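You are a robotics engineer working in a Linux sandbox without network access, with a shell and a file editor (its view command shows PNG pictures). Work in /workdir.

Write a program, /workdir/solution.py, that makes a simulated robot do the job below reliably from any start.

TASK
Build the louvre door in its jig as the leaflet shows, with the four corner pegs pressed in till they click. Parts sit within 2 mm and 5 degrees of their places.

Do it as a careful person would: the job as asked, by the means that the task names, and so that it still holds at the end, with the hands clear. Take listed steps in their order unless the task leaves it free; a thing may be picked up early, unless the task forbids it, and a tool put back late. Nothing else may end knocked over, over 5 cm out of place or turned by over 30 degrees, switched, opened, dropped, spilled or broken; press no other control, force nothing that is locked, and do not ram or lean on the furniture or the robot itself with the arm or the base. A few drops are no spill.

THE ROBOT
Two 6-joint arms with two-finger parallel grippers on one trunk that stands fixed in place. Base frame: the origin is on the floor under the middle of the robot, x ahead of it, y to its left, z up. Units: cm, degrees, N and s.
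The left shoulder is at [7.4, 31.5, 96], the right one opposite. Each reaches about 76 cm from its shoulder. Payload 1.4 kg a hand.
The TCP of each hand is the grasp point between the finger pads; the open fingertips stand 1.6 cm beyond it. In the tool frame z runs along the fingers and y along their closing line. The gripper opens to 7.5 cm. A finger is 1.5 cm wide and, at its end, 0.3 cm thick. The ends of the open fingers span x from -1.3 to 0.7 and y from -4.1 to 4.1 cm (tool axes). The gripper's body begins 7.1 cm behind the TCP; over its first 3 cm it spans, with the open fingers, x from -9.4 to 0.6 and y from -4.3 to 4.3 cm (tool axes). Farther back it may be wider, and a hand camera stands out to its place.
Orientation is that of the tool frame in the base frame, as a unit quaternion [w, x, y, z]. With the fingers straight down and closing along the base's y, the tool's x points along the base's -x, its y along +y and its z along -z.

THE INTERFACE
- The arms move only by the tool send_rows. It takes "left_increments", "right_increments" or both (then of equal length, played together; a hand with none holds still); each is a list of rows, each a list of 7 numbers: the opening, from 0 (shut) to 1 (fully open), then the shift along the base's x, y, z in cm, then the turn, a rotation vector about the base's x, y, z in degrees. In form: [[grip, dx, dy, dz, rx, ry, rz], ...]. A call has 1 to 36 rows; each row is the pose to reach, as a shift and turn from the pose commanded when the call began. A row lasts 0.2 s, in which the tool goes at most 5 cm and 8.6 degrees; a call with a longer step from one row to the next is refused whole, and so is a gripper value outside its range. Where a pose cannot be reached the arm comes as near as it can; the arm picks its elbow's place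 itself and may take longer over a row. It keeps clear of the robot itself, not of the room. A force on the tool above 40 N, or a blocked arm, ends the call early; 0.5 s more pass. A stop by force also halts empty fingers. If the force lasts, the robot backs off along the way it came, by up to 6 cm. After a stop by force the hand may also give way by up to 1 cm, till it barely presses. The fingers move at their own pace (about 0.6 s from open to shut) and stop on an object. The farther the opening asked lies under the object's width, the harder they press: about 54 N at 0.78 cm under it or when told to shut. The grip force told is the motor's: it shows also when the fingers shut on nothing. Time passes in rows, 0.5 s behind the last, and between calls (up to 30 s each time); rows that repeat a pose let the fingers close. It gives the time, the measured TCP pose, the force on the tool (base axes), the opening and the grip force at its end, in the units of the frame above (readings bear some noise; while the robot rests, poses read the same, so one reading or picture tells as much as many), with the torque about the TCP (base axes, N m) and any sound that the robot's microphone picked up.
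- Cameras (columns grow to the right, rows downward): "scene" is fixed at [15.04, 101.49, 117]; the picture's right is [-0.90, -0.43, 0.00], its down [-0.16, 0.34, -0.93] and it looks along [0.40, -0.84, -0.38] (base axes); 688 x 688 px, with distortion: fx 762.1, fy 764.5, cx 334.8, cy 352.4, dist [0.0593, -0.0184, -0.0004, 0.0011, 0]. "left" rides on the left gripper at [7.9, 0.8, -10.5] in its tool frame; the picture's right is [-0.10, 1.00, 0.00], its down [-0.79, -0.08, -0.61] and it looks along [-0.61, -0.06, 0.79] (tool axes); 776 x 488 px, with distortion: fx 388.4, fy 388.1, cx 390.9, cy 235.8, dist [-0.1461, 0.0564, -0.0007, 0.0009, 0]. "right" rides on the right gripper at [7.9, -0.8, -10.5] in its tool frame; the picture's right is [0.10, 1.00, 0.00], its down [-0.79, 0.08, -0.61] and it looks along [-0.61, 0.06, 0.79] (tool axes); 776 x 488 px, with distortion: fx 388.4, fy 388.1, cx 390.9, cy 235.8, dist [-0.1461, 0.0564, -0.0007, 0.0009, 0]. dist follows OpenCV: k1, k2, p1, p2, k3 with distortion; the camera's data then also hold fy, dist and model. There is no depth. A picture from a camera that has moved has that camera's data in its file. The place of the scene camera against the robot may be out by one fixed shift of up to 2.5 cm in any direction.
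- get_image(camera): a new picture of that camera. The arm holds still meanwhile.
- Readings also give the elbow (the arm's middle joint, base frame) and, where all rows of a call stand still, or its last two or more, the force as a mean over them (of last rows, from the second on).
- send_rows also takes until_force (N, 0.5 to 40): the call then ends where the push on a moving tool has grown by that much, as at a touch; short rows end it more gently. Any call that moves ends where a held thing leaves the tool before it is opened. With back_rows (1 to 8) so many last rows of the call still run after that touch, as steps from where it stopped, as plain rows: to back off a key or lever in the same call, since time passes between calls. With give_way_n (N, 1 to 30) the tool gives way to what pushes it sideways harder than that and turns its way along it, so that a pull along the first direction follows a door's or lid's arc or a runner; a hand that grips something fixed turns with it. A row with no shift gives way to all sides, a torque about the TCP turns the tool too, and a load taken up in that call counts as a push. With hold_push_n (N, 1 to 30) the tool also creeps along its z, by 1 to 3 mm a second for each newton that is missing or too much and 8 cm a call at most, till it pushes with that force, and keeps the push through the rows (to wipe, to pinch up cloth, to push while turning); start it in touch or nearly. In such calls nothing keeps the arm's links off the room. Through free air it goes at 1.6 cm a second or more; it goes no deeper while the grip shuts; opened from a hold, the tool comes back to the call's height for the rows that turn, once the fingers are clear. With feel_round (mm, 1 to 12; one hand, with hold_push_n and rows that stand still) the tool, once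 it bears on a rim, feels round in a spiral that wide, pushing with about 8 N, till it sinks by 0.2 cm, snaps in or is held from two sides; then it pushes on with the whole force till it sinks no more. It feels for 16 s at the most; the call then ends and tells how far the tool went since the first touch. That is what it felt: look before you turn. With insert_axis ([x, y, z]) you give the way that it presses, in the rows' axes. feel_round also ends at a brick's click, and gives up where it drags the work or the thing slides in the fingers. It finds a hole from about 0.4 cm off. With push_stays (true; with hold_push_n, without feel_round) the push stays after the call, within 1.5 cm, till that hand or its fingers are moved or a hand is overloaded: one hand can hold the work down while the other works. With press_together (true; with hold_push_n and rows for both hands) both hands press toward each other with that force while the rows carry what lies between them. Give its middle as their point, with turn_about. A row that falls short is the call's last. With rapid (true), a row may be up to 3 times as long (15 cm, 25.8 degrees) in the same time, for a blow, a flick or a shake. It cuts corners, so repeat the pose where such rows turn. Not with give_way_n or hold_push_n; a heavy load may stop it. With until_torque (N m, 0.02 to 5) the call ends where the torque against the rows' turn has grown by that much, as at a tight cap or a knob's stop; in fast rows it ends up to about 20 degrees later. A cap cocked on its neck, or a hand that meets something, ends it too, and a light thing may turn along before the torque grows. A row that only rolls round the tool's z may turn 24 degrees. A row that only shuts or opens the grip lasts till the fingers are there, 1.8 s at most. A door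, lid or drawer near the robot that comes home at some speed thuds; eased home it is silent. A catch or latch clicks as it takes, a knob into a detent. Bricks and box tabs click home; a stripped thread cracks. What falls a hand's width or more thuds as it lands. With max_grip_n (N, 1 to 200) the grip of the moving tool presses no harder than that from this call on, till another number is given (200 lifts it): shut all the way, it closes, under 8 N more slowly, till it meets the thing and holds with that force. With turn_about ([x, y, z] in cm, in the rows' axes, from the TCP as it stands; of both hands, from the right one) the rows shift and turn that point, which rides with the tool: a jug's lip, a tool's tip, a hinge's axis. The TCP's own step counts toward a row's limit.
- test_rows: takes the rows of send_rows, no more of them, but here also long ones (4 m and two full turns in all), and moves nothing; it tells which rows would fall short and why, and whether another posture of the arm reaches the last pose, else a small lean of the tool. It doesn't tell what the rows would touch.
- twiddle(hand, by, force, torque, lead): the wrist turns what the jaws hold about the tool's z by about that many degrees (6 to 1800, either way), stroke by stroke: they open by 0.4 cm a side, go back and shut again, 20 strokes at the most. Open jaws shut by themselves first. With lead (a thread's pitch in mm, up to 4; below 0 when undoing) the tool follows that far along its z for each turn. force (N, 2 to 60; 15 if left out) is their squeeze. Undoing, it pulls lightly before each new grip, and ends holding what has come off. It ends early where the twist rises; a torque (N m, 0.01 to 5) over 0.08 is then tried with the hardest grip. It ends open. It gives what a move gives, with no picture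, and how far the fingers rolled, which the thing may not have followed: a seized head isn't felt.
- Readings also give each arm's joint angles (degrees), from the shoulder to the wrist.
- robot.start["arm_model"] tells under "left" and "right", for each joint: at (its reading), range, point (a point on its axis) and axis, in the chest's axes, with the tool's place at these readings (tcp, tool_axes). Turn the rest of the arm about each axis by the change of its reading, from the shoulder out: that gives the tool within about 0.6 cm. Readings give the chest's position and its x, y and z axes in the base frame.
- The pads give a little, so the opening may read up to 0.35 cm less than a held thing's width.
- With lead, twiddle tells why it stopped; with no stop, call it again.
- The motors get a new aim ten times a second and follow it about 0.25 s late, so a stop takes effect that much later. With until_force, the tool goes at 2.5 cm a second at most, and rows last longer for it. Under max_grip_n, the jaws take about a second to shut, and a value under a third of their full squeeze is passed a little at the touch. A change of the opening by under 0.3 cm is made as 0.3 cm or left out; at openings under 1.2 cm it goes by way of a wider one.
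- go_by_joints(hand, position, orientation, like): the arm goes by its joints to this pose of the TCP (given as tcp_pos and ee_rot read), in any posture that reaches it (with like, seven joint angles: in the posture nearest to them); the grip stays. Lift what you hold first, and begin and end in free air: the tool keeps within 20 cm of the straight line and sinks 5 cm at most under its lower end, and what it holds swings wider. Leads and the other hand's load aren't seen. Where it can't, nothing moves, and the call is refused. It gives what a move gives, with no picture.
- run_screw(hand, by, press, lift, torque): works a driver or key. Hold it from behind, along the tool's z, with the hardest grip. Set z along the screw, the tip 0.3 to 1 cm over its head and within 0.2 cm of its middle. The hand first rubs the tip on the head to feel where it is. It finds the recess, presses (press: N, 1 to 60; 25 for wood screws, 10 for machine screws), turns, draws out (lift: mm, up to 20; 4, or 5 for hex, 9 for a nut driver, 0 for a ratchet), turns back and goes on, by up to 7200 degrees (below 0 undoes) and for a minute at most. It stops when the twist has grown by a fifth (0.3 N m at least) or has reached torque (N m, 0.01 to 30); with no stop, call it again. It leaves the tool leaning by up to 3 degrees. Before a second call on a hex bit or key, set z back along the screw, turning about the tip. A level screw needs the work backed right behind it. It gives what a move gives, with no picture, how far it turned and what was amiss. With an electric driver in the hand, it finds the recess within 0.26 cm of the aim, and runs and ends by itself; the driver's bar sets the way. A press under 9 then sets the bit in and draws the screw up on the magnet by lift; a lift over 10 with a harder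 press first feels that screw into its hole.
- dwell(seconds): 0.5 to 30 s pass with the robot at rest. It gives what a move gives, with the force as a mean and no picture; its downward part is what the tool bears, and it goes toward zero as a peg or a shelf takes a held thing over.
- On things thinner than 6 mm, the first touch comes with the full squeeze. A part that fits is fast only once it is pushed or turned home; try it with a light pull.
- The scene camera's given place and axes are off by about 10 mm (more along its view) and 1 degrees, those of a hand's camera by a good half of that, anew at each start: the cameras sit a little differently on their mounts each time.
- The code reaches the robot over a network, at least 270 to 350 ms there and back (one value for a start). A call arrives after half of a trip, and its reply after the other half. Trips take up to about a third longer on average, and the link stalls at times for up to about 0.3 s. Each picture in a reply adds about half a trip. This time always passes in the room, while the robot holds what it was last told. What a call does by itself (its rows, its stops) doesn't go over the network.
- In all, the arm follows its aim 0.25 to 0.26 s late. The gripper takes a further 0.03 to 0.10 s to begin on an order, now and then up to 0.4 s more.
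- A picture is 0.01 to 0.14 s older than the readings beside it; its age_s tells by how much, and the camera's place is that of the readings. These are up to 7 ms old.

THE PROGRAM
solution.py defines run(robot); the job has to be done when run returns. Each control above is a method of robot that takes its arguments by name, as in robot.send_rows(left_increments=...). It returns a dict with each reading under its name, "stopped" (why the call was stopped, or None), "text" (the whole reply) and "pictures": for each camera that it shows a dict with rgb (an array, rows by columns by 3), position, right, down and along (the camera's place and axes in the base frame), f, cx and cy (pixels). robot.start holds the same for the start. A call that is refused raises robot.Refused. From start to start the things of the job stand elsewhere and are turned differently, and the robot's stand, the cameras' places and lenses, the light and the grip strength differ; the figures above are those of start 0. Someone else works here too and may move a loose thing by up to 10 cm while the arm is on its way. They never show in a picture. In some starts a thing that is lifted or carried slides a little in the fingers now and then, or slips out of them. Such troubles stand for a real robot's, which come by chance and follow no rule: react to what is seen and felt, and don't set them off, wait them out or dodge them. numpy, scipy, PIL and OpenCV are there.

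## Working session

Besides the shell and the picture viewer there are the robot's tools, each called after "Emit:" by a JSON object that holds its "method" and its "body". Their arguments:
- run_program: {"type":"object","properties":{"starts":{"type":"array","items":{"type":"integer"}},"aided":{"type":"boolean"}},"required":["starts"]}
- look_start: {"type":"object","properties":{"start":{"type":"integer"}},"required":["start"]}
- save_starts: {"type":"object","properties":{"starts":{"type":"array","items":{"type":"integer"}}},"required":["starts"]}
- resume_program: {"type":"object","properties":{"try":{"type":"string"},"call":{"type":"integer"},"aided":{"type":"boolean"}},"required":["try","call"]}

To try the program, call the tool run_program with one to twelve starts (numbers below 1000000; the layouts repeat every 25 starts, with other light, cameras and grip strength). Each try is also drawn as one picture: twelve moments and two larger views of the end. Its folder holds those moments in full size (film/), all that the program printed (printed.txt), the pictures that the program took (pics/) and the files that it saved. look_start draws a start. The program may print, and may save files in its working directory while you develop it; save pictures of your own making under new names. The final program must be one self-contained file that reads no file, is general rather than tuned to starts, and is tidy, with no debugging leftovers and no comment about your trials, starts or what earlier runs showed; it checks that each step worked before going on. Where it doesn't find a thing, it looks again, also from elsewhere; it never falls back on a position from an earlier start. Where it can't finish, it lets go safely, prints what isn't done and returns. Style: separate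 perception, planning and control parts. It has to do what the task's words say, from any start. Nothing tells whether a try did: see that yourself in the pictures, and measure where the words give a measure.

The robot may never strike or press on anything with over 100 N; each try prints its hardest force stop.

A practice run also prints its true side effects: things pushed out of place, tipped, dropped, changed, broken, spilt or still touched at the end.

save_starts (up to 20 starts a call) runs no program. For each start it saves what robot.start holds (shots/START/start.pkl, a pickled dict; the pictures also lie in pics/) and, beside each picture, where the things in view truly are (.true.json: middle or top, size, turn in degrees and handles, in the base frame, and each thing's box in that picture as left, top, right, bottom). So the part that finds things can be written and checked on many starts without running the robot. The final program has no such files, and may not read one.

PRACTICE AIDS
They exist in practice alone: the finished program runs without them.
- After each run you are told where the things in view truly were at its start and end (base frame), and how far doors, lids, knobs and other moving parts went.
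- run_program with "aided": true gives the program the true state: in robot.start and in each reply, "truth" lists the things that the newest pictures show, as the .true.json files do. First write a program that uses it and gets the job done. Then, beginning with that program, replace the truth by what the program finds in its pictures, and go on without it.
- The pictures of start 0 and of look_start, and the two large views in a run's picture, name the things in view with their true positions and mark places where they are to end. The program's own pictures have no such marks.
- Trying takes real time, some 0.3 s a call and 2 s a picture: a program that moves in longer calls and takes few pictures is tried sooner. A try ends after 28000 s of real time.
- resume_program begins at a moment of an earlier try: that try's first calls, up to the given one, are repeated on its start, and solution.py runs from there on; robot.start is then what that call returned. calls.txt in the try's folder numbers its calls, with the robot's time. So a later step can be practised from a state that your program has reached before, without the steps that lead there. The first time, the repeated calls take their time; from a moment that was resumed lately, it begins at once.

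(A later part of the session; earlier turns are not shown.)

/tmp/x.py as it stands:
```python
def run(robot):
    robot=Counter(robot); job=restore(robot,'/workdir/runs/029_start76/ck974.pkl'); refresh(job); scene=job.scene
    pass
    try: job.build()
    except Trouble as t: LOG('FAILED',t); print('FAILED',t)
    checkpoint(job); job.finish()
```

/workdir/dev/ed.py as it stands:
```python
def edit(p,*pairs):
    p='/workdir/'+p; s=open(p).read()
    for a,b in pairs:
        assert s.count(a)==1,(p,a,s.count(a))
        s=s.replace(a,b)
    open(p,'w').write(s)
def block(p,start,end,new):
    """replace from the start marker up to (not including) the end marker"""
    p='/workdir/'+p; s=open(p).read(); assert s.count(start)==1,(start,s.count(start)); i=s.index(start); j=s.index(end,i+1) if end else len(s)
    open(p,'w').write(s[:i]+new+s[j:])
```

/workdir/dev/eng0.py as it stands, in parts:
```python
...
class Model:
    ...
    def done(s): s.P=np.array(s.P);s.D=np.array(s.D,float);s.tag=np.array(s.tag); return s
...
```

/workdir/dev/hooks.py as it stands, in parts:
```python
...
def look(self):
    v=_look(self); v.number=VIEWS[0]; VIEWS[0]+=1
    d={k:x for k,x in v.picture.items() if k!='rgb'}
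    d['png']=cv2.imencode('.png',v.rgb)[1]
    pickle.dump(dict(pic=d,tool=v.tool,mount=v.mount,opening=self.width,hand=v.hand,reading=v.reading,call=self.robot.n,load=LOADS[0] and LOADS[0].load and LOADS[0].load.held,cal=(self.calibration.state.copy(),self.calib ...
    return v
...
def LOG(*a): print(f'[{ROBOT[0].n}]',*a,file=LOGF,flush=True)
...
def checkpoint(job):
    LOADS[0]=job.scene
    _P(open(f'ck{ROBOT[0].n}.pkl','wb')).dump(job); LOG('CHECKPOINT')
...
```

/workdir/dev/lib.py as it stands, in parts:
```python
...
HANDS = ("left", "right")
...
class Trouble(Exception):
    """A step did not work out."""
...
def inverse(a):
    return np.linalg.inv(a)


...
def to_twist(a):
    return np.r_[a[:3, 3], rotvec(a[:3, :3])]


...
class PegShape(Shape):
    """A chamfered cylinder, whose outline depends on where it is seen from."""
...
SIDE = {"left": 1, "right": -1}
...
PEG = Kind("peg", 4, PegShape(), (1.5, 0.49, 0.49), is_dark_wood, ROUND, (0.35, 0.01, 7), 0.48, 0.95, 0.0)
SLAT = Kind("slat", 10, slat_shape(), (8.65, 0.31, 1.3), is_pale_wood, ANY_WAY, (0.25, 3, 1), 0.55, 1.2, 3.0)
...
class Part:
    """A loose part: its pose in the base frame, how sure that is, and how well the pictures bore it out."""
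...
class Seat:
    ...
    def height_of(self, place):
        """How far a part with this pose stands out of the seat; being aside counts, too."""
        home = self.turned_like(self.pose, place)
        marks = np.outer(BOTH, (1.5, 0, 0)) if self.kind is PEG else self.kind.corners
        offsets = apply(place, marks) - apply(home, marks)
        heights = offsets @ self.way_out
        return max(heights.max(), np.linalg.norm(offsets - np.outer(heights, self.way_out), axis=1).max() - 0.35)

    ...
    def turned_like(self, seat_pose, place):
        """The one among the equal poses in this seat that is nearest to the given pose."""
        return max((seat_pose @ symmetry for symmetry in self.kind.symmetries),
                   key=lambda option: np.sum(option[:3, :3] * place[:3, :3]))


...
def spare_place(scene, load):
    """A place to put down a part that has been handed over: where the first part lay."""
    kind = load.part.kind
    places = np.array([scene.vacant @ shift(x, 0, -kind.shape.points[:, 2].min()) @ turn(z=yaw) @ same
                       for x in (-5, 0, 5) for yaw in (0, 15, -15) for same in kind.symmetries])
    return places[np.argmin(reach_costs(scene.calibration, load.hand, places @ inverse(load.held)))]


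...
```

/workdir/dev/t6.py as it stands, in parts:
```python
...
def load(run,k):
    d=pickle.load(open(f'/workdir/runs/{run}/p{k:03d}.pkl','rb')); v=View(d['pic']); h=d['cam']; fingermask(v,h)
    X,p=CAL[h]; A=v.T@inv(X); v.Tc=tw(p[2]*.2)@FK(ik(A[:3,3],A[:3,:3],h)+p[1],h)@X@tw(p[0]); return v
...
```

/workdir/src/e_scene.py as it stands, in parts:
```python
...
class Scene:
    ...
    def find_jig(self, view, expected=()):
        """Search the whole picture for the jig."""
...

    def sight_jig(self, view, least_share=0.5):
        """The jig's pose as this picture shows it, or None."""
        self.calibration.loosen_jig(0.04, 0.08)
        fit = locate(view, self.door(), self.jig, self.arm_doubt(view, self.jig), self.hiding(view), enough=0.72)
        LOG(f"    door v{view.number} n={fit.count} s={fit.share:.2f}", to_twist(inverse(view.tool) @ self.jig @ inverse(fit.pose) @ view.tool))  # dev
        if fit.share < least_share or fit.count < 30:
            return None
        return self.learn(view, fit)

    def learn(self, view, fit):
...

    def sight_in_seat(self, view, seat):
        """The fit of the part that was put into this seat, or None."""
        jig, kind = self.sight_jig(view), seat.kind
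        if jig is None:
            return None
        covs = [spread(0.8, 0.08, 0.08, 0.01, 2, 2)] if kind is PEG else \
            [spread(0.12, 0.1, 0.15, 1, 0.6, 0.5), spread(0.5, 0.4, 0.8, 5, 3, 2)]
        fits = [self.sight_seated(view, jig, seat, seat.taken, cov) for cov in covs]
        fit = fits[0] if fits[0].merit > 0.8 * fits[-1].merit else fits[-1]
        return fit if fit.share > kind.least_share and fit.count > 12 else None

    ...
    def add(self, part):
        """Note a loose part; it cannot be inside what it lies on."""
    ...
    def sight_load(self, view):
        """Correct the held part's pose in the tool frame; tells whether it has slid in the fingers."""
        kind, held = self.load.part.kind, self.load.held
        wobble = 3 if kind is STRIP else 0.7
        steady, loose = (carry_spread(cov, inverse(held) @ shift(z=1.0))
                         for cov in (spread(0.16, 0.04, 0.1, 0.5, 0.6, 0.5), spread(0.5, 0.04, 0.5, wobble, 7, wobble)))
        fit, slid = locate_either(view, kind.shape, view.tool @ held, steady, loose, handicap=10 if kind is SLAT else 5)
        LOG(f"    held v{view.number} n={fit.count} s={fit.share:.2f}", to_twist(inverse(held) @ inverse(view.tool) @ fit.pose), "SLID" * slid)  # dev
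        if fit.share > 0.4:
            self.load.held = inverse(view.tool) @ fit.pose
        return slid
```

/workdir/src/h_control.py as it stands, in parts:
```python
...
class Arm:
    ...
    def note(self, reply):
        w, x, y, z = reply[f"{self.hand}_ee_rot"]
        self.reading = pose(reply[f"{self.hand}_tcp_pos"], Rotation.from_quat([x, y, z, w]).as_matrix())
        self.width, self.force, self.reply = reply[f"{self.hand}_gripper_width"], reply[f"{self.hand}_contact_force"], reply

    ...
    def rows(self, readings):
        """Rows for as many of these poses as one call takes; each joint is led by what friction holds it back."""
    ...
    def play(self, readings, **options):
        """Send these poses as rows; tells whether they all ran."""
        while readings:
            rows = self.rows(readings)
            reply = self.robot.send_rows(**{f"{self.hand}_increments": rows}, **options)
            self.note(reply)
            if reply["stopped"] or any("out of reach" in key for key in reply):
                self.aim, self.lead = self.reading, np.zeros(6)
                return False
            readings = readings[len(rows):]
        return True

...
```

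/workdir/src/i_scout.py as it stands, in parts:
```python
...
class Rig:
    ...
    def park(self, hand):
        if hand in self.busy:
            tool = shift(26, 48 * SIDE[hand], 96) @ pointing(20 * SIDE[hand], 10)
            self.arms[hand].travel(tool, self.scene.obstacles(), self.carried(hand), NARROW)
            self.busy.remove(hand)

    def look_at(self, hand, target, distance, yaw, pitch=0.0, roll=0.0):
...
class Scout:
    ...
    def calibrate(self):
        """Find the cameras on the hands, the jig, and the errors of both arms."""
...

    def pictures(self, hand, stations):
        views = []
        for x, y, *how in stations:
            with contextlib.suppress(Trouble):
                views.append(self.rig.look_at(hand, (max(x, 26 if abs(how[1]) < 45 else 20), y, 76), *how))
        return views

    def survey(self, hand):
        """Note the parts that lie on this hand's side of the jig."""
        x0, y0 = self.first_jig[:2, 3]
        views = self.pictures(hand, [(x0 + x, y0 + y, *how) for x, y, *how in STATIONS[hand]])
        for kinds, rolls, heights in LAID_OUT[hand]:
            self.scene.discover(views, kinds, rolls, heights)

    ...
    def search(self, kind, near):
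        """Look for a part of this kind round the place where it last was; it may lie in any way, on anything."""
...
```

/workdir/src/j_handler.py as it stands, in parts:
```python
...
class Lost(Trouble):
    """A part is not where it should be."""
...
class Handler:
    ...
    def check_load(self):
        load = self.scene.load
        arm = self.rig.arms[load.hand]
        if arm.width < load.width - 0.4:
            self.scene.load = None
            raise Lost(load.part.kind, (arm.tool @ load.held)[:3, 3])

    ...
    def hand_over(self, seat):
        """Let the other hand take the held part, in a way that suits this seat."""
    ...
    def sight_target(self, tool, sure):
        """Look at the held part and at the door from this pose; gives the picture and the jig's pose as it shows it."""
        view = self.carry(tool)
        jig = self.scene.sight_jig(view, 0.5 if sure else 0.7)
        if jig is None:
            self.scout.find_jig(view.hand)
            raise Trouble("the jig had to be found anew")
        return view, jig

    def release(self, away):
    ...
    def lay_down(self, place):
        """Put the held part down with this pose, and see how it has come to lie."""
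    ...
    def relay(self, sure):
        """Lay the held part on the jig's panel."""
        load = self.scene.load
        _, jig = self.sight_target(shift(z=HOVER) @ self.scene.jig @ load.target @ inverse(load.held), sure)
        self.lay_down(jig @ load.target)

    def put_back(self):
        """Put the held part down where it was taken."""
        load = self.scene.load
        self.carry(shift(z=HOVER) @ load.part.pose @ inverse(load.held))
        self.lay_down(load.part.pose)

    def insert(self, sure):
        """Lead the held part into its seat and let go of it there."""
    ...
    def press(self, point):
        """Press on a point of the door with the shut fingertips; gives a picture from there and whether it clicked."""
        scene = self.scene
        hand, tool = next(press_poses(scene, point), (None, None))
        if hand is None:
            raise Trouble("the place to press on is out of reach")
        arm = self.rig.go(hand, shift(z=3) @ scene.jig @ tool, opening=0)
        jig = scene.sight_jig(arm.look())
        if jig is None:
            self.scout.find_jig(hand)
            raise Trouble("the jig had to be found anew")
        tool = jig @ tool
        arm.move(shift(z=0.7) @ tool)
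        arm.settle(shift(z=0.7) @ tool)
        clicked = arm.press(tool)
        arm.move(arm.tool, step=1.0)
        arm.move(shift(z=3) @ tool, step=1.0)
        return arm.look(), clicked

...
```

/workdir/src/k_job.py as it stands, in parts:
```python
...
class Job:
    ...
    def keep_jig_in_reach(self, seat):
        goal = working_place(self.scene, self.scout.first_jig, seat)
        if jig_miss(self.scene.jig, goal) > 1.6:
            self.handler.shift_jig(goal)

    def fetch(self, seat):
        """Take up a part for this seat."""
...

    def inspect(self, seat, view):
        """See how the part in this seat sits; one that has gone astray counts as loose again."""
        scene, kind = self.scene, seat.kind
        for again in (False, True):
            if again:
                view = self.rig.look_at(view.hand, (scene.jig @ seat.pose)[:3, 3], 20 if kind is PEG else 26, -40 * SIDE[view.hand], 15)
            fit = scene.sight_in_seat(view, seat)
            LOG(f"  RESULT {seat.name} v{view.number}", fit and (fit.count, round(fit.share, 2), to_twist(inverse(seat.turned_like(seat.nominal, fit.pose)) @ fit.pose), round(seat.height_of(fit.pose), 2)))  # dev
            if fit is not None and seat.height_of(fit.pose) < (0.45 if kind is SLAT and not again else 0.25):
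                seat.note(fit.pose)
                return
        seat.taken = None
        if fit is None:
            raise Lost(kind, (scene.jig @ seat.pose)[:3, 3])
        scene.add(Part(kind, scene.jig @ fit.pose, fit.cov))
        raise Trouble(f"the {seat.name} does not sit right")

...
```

View /tmp/a.png

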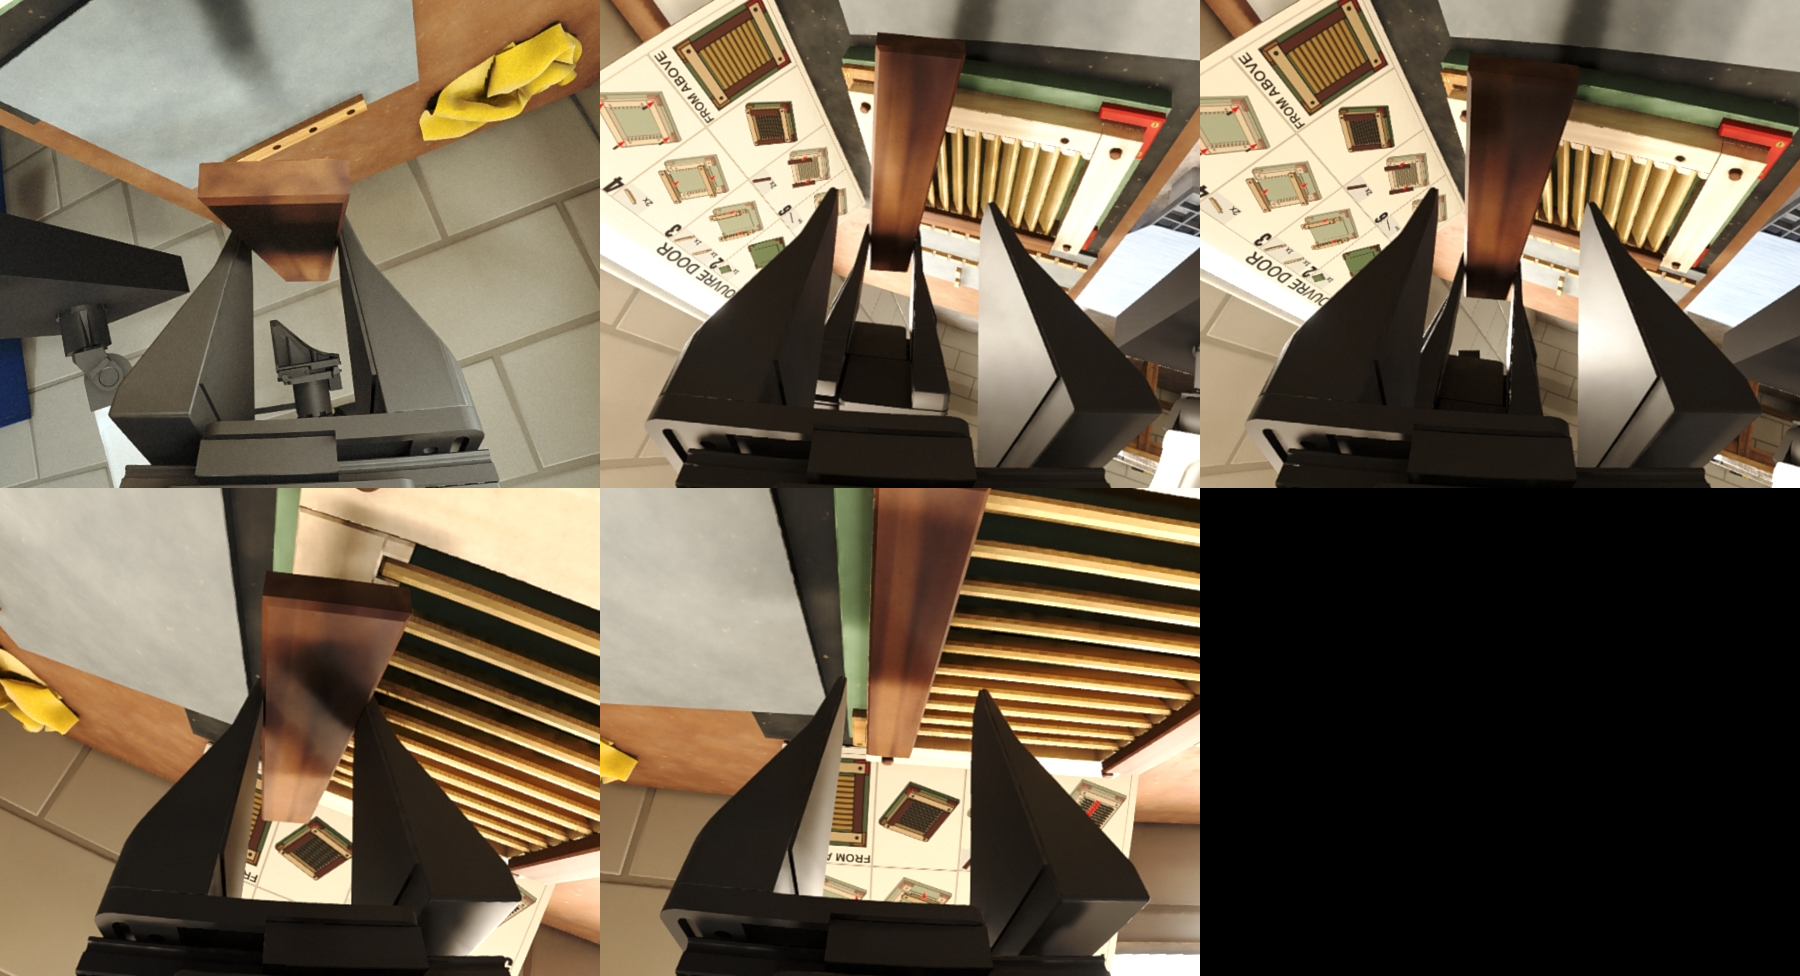

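```bash
cd /workdir && python3 - <<'E'
import sys; sys.path.insert(0,'dev')
from ed import *
edit('src/e_scene.py',
("handicap=10 if kind is SLAT else 5)","handicap={SLAT: 10, PEG: 5}.get(kind, 1))"),
("""    def sight_in_seat(self, view, seat):
        \"\"\"The fit of the part that was put into this seat, or None.\"\"\"
        jig, kind = self.sight_jig(view), seat.kind
        if jig is None:
            return None
""","""    def sight_in_seat(self, view, jig, seat):
        \"\"\"The fit of the part that was put into this seat, or None.\"\"\"
        kind = seat.kind
"""))
edit('src/h_control.py',("""            rows = self.rows(readings)
            reply = self.robot.send_rows(**{f"{self.hand}_increments": rows}, **options)
""","""            aim, rows = self.aim, self.rows(readings)
            try:
                reply = self.robot.send_rows(**{f"{self.hand}_increments": rows}, **options)
            except self.robot.Refused as refusal:
                self.aim = aim
                raise Trouble(f"a move was refused: {refusal}") from refusal
"""))
edit('src/i_scout.py',("""    def pictures(self, hand, stations):""",'''    def sight_jig(self, view, least_share=0.5):
        """The jig's pose as this picture shows it; if it isn't there, it is looked for and the step has to begin anew."""
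        jig = self.scene.sight_jig(view, least_share)
        if jig is None:
            self.find_jig(view.hand)
            raise Trouble("the jig had to be found anew")
        return jig

    def pictures(self, hand, stations):'''))
edit('src/j_handler.py',("""        jig = self.scene.sight_jig(view, 0.5 if sure else 0.7)
        if jig is None:
            self.scout.find_jig(view.hand)
            raise Trouble("the jig had to be found anew")
        return view, jig
""","""        return view, self.scout.sight_jig(view, 0.5 if sure else 0.7)
"""),
("""        jig = scene.sight_jig(arm.look())
        if jig is None:
            self.scout.find_jig(hand)
            raise Trouble("the jig had to be found anew")
        tool = jig @ tool
""","""        tool = self.scout.sight_jig(arm.look()) @ tool
"""))
block('src/k_job.py',"    def inspect(self",None,'''    def looks_at(self, seat, view):
        """This picture, if any, and then more of them from round the seat."""
        hand = view.hand if view else HANDS[int((self.scene.jig @ seat.pose)[1, 3] < 0)]
        yield from [view] if view else []
        for yaw in (-40, -85, 0):
            yield self.rig.look_at(hand, (self.scene.jig @ seat.pose)[:3, 3], 20 if seat.kind is PEG else 26, yaw * SIDE[hand], 15)

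    def inspect(self, seat, first_view=None):
        """See how the part in this seat sits; one that has gone astray counts as loose again."""
        scene, kind, amiss = self.scene, seat.kind, []
        for view in self.looks_at(seat, first_view):
            jig = scene.sight_jig(view) if view is first_view else self.scout.sight_jig(view)
            fit = None if jig is None else scene.sight_in_seat(view, jig, seat)
            LOG(f"  RESULT {seat.name} v{view.number}", fit and (fit.count, round(fit.share, 2), to_twist(inverse(seat.turned_like(seat.nominal, fit.pose)) @ fit.pose), round(seat.height_of(fit.pose), 2)))  # dev
            if fit and seat.height_of(fit.pose) < (0.45 if kind is SLAT and view is first_view else 0.25):
                return seat.note(fit.pose)
            amiss += [fit] if fit else []
            if len(amiss) > 1 and amiss[0].share + amiss[1].share > 1.4:
                break
        seat.taken, seat.presses = None, 0
        if not amiss:
            raise Lost(kind, (scene.jig @ seat.pose)[:3, 3])
        fit = max(amiss, key=lambda fit: fit.merit)
        scene.add(Part(kind, scene.jig @ fit.pose, fit.cov))
        raise Trouble(f"the {seat.name} does not sit right")

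    def advance(self, seat, sure):
        """Do the next thing that this seat needs."""
        self.keep_jig_in_reach(seat)
        if seat.taken is None:
            if self.scene.load is None:
                self.fetch(seat)
            if self.scene.load.target is None:
                self.handler.hand_over(seat)
            elif self.scene.load.seat is None:
                self.handler.relay(sure)
            else:
                self.inspect(seat, self.handler.insert(sure))
                seat.done = seat.kind is not PEG
        elif seat.kind is PEG:
            view, clicked = self.handler.press(seat.taken[:3, 3] + (0, 0, PegShape.HALF))
            seat.presses += 1
            self.inspect(seat, view)
            seat.done = clicked or seat.presses > 1 and seat.taken[2, 3] < 2.2
        else:
            self.inspect(seat)
            seat.done = True

    def fill(self, seat):
        """Work on this seat till its part is home; what goes wrong is cleared up and tried anew."""
        troubles = 0
        for _ in range(20):
            if seat.done:
                return
            try:
                try:
                    self.advance(seat, sure=troubles > 0)
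                except Trouble:
                    if self.scene.load:
                        self.handler.check_load()
                    raise
            except Lost as lost:
                LOG("LOST", lost, lost.near)  # dev
                self.scout.search(lost.kind, lost.near)
            except Trouble as trouble:
                LOG("TROUBLE", trouble)  # dev
                troubles += 1
                if troubles > 5:
                    raise
        raise Trouble(f"the {seat.name} is not in")

    def review(self, step):
        """Look over the parts of a step once more; those that this picture does not bear out count as not done."""
        scene = self.scene
        hand = min(self.rig.busy, default="left")
        view = self.rig.look_at(hand, scene.jig[:3, 3] - (2, 0, 0), 32, -20 * SIDE[hand], 10)
        jig = scene.sight_jig(view)
        for seat in step:
            fit = None if jig is None else scene.sight_in_seat(view, jig, seat)
            LOG(f"  review {seat.name} v{view.number}", fit and (fit.count, round(fit.share, 2), round(seat.height_of(fit.pose), 2)))  # dev
            seat.done = fit is not None and seat.height_of(fit.pose) < 0.3

    def build(self):
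        if self.scout.first_jig is None:  # dev
            self.scout.calibrate()
            for hand in ("right", "left"):
                self.scout.survey(hand)
        for step in self.scene.steps:
            if all(seat.done for seat in step) and step is not self.scene.steps[-1]: continue  # dev
            for seat in step:
                if not seat.done: checkpoint(self)  # dev
                self.fill(seat)
            if step[0].kind is not PEG:
                self.review(step)
                for seat in step:
                    self.fill(seat)

    def finish(self):
        """Put down what is still held, and take the hands away."""
        with contextlib.suppress(Trouble):
            if self.scene.load:
                self.handler.put_back()
        with contextlib.suppress(Trouble):
            if self.scene.load:
                self.handler.lay_down(spare_place(self.scene, self.scene.load))
        for hand in HANDS:
            with contextlib.suppress(Trouble):
                self.rig.park(hand)


def run(robot):
    job = Job(robot)
    try:
        job.build()
    except Trouble as trouble:
        print(f"Stopped: {trouble}.")
    finally:
        job.finish()
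    undone = [seat.name for seat in job.scene.seats if not seat.done]
    print("Not done: " + ", ".join(undone) if undone else "The louvre door is built.")
''')
E
dev/build.sh dev/hooks.py dev/x8.py; python3 dev/chk.py 1
```

```text
unused persistent_id
unused persistent_load
unused reducer_override
unused refresh
unused restore
```

Emit:
{"method": "run_program", "body": {"starts": [84,75,108,113,114], "aided": true}}

```text
start 84: the program ran to its end; ended at 2215 s after 1279 calls; force stops 0; side effects: none; picture: runs/034_start84/film.png
truly, at the start (base frame, cm): louvre jig middle [42.5, 4.0, 75.8], turned -90.0 degrees; left slotted stile middle [42.5, -15.5, 76.3], turned -90.0 degrees; lapped rail middle [42.5, -28.5, 76.3], turned 0.0 degrees; cover strip middle [34.8, 53.9, 75.0], turned -88.0 degrees; right slotted stile middle [42.5, -21.9, 76.3], turned -90.0 degrees; lapped rail middle [47.7, -35.7, 76.3], turned -179.0 degrees; cover strip middle [40.3, 41.7, 76.0], turned -90.0 degrees; louvre slat middle [26.3, 29.9, 76.4], turned -90.0 degrees; louvre slat middle [29.4, 29.9, 76.4], turned -90.0 degrees; louvre slat middle [32.5, 29.9, 76.4], turned -90.0 degrees; louvre slat middle [35.6, 29.8, 76.4], turned -90.0 degrees; louvre slat middle [38.7, 29.8, 76.4], turned -90.0 degrees; louvre slat middle [41.8, 29.8, 76.4], turned -90.0 degrees; louvre slat middle [44.9, 29.8, 76.4], turned -90.0 degrees; louvre slat middle [48.0, 29.8, 76.4], turned -90.0 degrees; louvre slat middle [51.1, 29.7, 76.4], turned -90.0 degrees
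truly, at the end (base frame, cm): louvre jig middle [40.6, 3.7, 75.8], turned -91.0 degrees; left slotted stile middle [40.8, 13.4, 78.0], turned -91.0 degrees; lapped rail middle [53.4, 3.5, 78.0], turned 89.0 degrees; cover strip middle [34.8, 53.9, 75.0], turned -88.0 degrees; right slotted stile middle [40.5, -6.1, 78.0], turned -91.0 degrees; lapped rail middle [28.0, 3.9, 78.0], turned -91.0 degrees; cover strip middle [40.0, 41.7, 76.0], turned -91.0 degrees; louvre slat middle [51.3, 2.5, 79.6], turned 91.0 degrees; louvre slat middle [49.7, 3.5, 78.2], turned 89.0 degrees; louvre slat middle [47.7, 3.5, 78.2], turned 89.0 degrees; louvre slat middle [45.7, 3.5, 78.2], turned 89.0 degrees; louvre slat middle [34.6, 1.7, 78.6], turned 115.0 degrees; louvre slat middle [50.6, 30.8, 76.4], turned -91.0 degrees; louvre slat middle [53.5, 29.6, 76.4], turned -91.0 degrees; corner peg middle [53.5, 13.2, 78.5], turned -147.0 degrees; corner peg middle [27.8, -5.9, 78.5], turned -84.0 degrees
FAILED the slat 7 does not go in

start 75: the program ran to its end; ended at 446 s after 189 calls; force stops 0; side effects: none; picture: runs/034_start75/film.png
truly, at the start (base frame, cm): louvre jig middle [48.6, 13.2, 75.8], turned 93.0 degrees; left slotted stile middle [52.5, -5.5, 76.3], turned -90.0 degrees; lapped rail middle [52.5, -18.5, 76.3], turned 0.0 degrees; cover strip middle [50.2, 60.4, 76.0], turned -88.0 degrees; right slotted stile middle [52.5, -11.9, 76.3], turned -90.0 degrees; lapped rail middle [52.5, -24.9, 76.3], turned 0.0 degrees; cover strip middle [50.4, 54.6, 76.0], turned -88.0 degrees; louvre slat middle [36.8, 42.2, 76.4], turned -88.0 degrees; louvre slat middle [39.9, 42.3, 76.4], turned -88.0 degrees; louvre slat middle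 [43.0, 42.5, 76.4], turned -88.0 degrees; louvre slat middle [46.1, 42.6, 76.4], turned -88.0 degrees; louvre slat middle [49.2, 42.7, 76.4], turned -88.0 degrees; louvre slat middle [52.3, 42.8, 76.4], turned -88.0 degrees; louvre slat middle [55.4, 42.9, 76.4], turned -88.0 degrees; louvre slat middle [58.5, 43.0, 76.4], turned -88.0 degrees; louvre slat middle [61.6, 43.1, 76.4], turned -88.0 degrees
truly, at the end (base frame, cm): louvre jig middle [43.1, 13.3, 75.7], turned 92.0 degrees; left slotted stile middle [52.5, -5.5, 76.3], turned -90.0 degrees; lapped rail middle [52.5, -18.5, 76.3], turned 0.0 degrees; cover strip middle [50.2, 60.4, 76.0], turned -88.0 degrees; right slotted stile middle [52.5, -11.9, 76.3], turned -90.0 degrees; lapped rail middle [52.5, -24.9, 76.3], turned 0.0 degrees; cover strip middle [50.4, 54.6, 76.0], turned -88.0 degrees; louvre slat middle [36.8, 42.2, 76.4], turned -88.0 degrees; louvre slat middle [39.9, 42.3, 76.4], turned -88.0 degrees; louvre slat middle [43.0, 42.5, 76.4], turned -88.0 degrees; louvre slat middle [46.1, 42.6, 76.4], turned -88.0 degrees; louvre slat middle [49.2, 42.7, 76.4], turned -88.0 degrees; louvre slat middle [52.3, 42.8, 76.4], turned -88.0 degrees; louvre slat middle [55.4, 42.9, 76.4], turned -88.0 degrees; louvre slat middle [58.5, 43.0, 76.4], turned -88.0 degrees; louvre slat middle [61.6, 43.1, 76.4], turned -88.0 degrees
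FAILED there is no left stile in reach

start 108: the program ran to its end; ended at 5280 s after 1683 calls; force stops 0; side effects: none; picture: runs/034_start108/film.png
truly, at the start (base frame, cm): louvre jig middle [32.5, 14.0, 75.8], turned -90.0 degrees; left slotted stile middle [32.2, -4.8, 76.3], turned -90.0 degrees; lapped rail middle [32.3, -17.8, 76.3], turned 0.0 degrees; cover strip middle [21.7, 61.1, 74.9], turned -81.0 degrees; right slotted stile middle [32.2, -11.2, 76.3], turned -90.0 degrees; lapped rail middle [32.3, -24.2, 76.3], turned 0.0 degrees; cover strip middle [31.1, 53.0, 76.0], turned -82.0 degrees; louvre slat middle [18.8, 39.3, 76.4], turned -82.0 degrees; louvre slat middle [21.9, 39.8, 76.4], turned -82.0 degrees; louvre slat middle [25.0, 40.2, 76.4], turned -82.0 degrees; louvre slat middle [28.1, 40.6, 76.4], turned -82.0 degrees; louvre slat middle [31.1, 41.0, 76.4], turned -82.0 degrees; louvre slat middle [34.2, 41.4, 76.4], turned -82.0 degrees; louvre slat middle [37.3, 41.8, 76.4], turned -82.0 degrees; louvre slat middle [40.3, 42.2, 76.4], turned -82.0 degrees; louvre slat middle [43.4, 42.6, 76.4], turned -82.0 degrees
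truly, at the end (base frame, cm): louvre jig middle [40.6, 13.5, 75.8], turned -99.0 degrees; left slotted stile middle [37.0, 32.9, 76.9], turned -84.0 degrees; lapped rail middle [20.9, 8.6, 78.1], turned 126.0 degrees; cover strip middle [20.1, 65.3, 74.9], turned -82.0 degrees; right slotted stile middle [39.0, 13.4, 78.3], turned -83.0 degrees; lapped rail middle [50.6, 24.6, 78.0], turned -84.0 degrees; cover strip middle [37.0, 33.3, 78.8], turned -84.0 degrees; louvre slat middle [30.6, 22.3, 78.6], turned 99.0 degrees; louvre slat middle [33.0, 22.7, 78.0], turned 96.0 degrees; louvre slat middle [46.9, 24.1, 77.9], turned 96.0 degrees; louvre slat middle [28.6, 22.1, 78.6], turned 99.0 degrees; louvre slat middle [44.9, 24.0, 77.9], turned 96.0 degrees; louvre slat middle [42.9, 23.8, 77.9], turned 96.0 degrees; louvre slat middle [40.9, 23.6, 77.9], turned 96.0 degrees; louvre slat middle [38.9, 23.4, 78.0], turned 96.0 degrees; louvre slat middle [36.9, 23.1, 78.0], turned 96.0 degrees
FAILED the jig had to be found anew

start 113: the program ran to its end; ended at 1997 s after 1103 calls; force stops 0; side effects: none; picture: runs/034_start113/film.png
truly, at the start (base frame, cm): louvre jig middle [52.5, 4.0, 75.8], turned -90.0 degrees; left slotted stile middle [52.5, -15.5, 76.3], turned -90.0 degrees; lapped rail middle [52.5, -28.5, 76.3], turned 0.0 degrees; cover strip middle [53.3, 49.9, 76.0], turned -89.0 degrees; right slotted stile middle [52.5, -21.9, 76.3], turned -90.0 degrees; lapped rail middle [52.5, -34.9, 76.3], turned 0.0 degrees; cover strip middle [53.4, 44.1, 76.0], turned -89.0 degrees; louvre slat middle [39.6, 32.0, 76.4], turned -89.0 degrees; louvre slat middle [42.7, 32.0, 76.4], turned -89.0 degrees; louvre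 slat middle [45.8, 32.1, 76.4], turned -89.0 degrees; louvre slat middle [48.9, 32.1, 76.4], turned -89.0 degrees; louvre slat middle [52.0, 32.2, 76.4], turned -89.0 degrees; louvre slat middle [55.1, 32.2, 76.4], turned -89.0 degrees; louvre slat middle [58.2, 32.3, 76.4], turned -89.0 degrees; louvre slat middle [61.3, 32.3, 76.4], turned -89.0 degrees; louvre slat middle [64.4, 32.4, 76.4], turned -89.0 degrees
truly, at the end (base frame, cm): louvre jig middle [44.1, 3.4, 75.7], turned -91.0 degrees; left slotted stile middle [43.2, 13.4, 78.6], turned -92.0 degrees; lapped rail middle [55.4, 3.1, 78.3], turned 87.0 degrees; cover strip middle [53.1, 49.6, 76.0], turned -90.0 degrees; right slotted stile middle [42.1, -6.0, 78.4], turned -92.0 degrees; lapped rail middle [30.0, 4.2, 79.0], turned 87.0 degrees; cover strip middle [53.1, 43.7, 76.0], turned -90.0 degrees; louvre slat middle [51.6, 3.3, 78.4], turned 87.0 degrees; louvre slat middle [49.6, 3.4, 78.5], turned 87.0 degrees; louvre slat middle [47.6, 3.5, 78.6], turned 87.0 degrees; louvre slat middle [45.6, 3.6, 78.6], turned 87.0 degrees; louvre slat middle [43.6, 3.6, 78.7], turned 87.0 degrees; louvre slat middle [41.4, 2.7, 80.0], turned 89.0 degrees; louvre slat middle [39.7, 3.8, 78.8], turned -93.0 degrees; louvre slat middle [39.4, 4.9, 77.3], turned -101.0 degrees; louvre slat middle [35.7, 3.9, 79.0], turned 87.0 degrees
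FAILED the slat 8 does not go in

start 114: the program ran to its end; ended at 1711 s after 982 calls; force stops 0; side effects: none; picture: runs/034_start114/film.png
truly, at the start (base frame, cm): louvre jig middle [42.5, -1.0, 75.8], turned -90.0 degrees; left slotted stile middle [43.4, -21.2, 76.3], turned -95.0 degrees; lapped rail middle [39.5, -35.2, 76.3], turned -6.0 degrees; cover strip middle [40.7, 45.2, 76.0], turned -92.0 degrees; right slotted stile middle [42.9, -27.6, 76.3], turned -95.0 degrees; lapped rail middle [41.8, -40.6, 76.3], turned -5.0 degrees; cover strip middle [40.6, 39.4, 76.0], turned -92.0 degrees; louvre slat middle [26.3, 27.9, 76.4], turned -92.0 degrees; louvre slat middle [29.4, 27.8, 76.4], turned -92.0 degrees; louvre slat middle [32.5, 27.7, 76.4], turned -92.0 degrees; louvre slat middle [35.6, 27.6, 76.4], turned -92.0 degrees; louvre slat middle [38.7, 27.5, 76.4], turned -92.0 degrees; louvre slat middle [41.8, 27.4, 76.4], turned -92.0 degrees; louvre slat middle [44.9, 27.3, 76.4], turned -92.0 degrees; louvre slat middle [48.0, 27.3, 76.4], turned -92.0 degrees; louvre slat middle [51.1, 27.2, 76.4], turned -92.0 degrees
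truly, at the end (base frame, cm): louvre jig middle [40.9, -0.7, 75.8], turned -90.0 degrees; left slotted stile middle [40.9, 9.0, 78.0], turned -90.0 degrees; lapped rail middle [53.6, -0.7, 78.0], turned 90.0 degrees; cover strip middle [40.7, 45.2, 76.0], turned -92.0 degrees; right slotted stile middle [41.0, -10.5, 78.0], turned -90.0 degrees; lapped rail middle [28.2, -0.8, 78.0], turned 90.0 degrees; cover strip middle [40.6, 39.4, 76.0], turned -92.0 degrees; louvre slat middle [49.9, -0.7, 78.2], turned -90.0 degrees; louvre slat middle [47.9, -0.7, 78.2], turned -90.0 degrees; louvre slat middle [45.9, -0.8, 78.2], turned -90.0 degrees; louvre slat middle [43.9, -0.7, 78.2], turned -90.0 degrees; louvre slat middle [41.9, -0.8, 78.2], turned -90.0 degrees; louvre slat middle [39.9, -0.8, 78.2], turned -90.0 degrees; louvre slat middle [37.2, -1.3, 79.3], turned -96.0 degrees; louvre slat middle [35.9, -0.8, 78.2], turned -90.0 degrees; louvre slat middle [33.9, -0.7, 78.2], turned -90.0 degrees
FAILED the slat 9 does not go in
```

```bash
cd /workdir && ls && wc -l src/*.py && cat dev/lg.sh dev/res.sh dev/build.sh && ls runs | tail -12
```

```text
dev
pics
runs
shots
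solution.py
src
start0
summ.py
   144 src/a_geometry.py
   211 src/b_shapes.py
   143 src/c_arm.py
   282 src/d_perception.py
   194 src/e_parts.py
   230 src/e_scene.py
   393 src/f_planning.py
   174 src/h_control.py
   151 src/i_scout.py
   230 src/j_handler.py
   148 src/k_job.py
  2300 total
#!/bin/bash
# brief log: lg.sh RUN START [from call] [to call] [extra pattern to hide]
awk -v a=${3:-0} -v b=${4:-99999} '{n=substr($1,2)+0; if(n>=a&&n<=b) print}' /workdir/runs/$(printf %03d $1)_start$2/log.txt | grep -v "${5:-station\|above\|at grip\|door v\|CHECK\|held v\|found slat\|found cover\|found rail\|stile \[}" | sed 's/np.float64//g; s/array//g; s/  */ /g' | cut -c1-170
#!/bin/bash
# res.sh RUN START CALL [python code run on job before going on]
cd /workdir
cat > /tmp/x.py <<EOT
def run(robot):
    robot=Counter(robot); job=restore(robot,'/workdir/runs/$(printf %03d $1)_start$2/ck$3.pkl'); refresh(job); scene=job.scene
    $4
    try: job.build()
    except Trouble as t: LOG('FAILED',t); print('FAILED',t)
    checkpoint(job); job.finish()
EOT
dev/build.sh dev/hooks.py /tmp/x.py
#!/bin/bash
# usage: build.sh [extra files appended]
cd /workdir; (cat src/[a-z]_*.py; echo 'def LOG(*a): pass') > dev/lib.py; cat dev/lib.py "$@" > solution.py
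029_start83
029_start88
029_start89
030_start83
031_start83
032_start76
033_start76
034_start108
034_start113
034_start114
034_start75
034_start84
```

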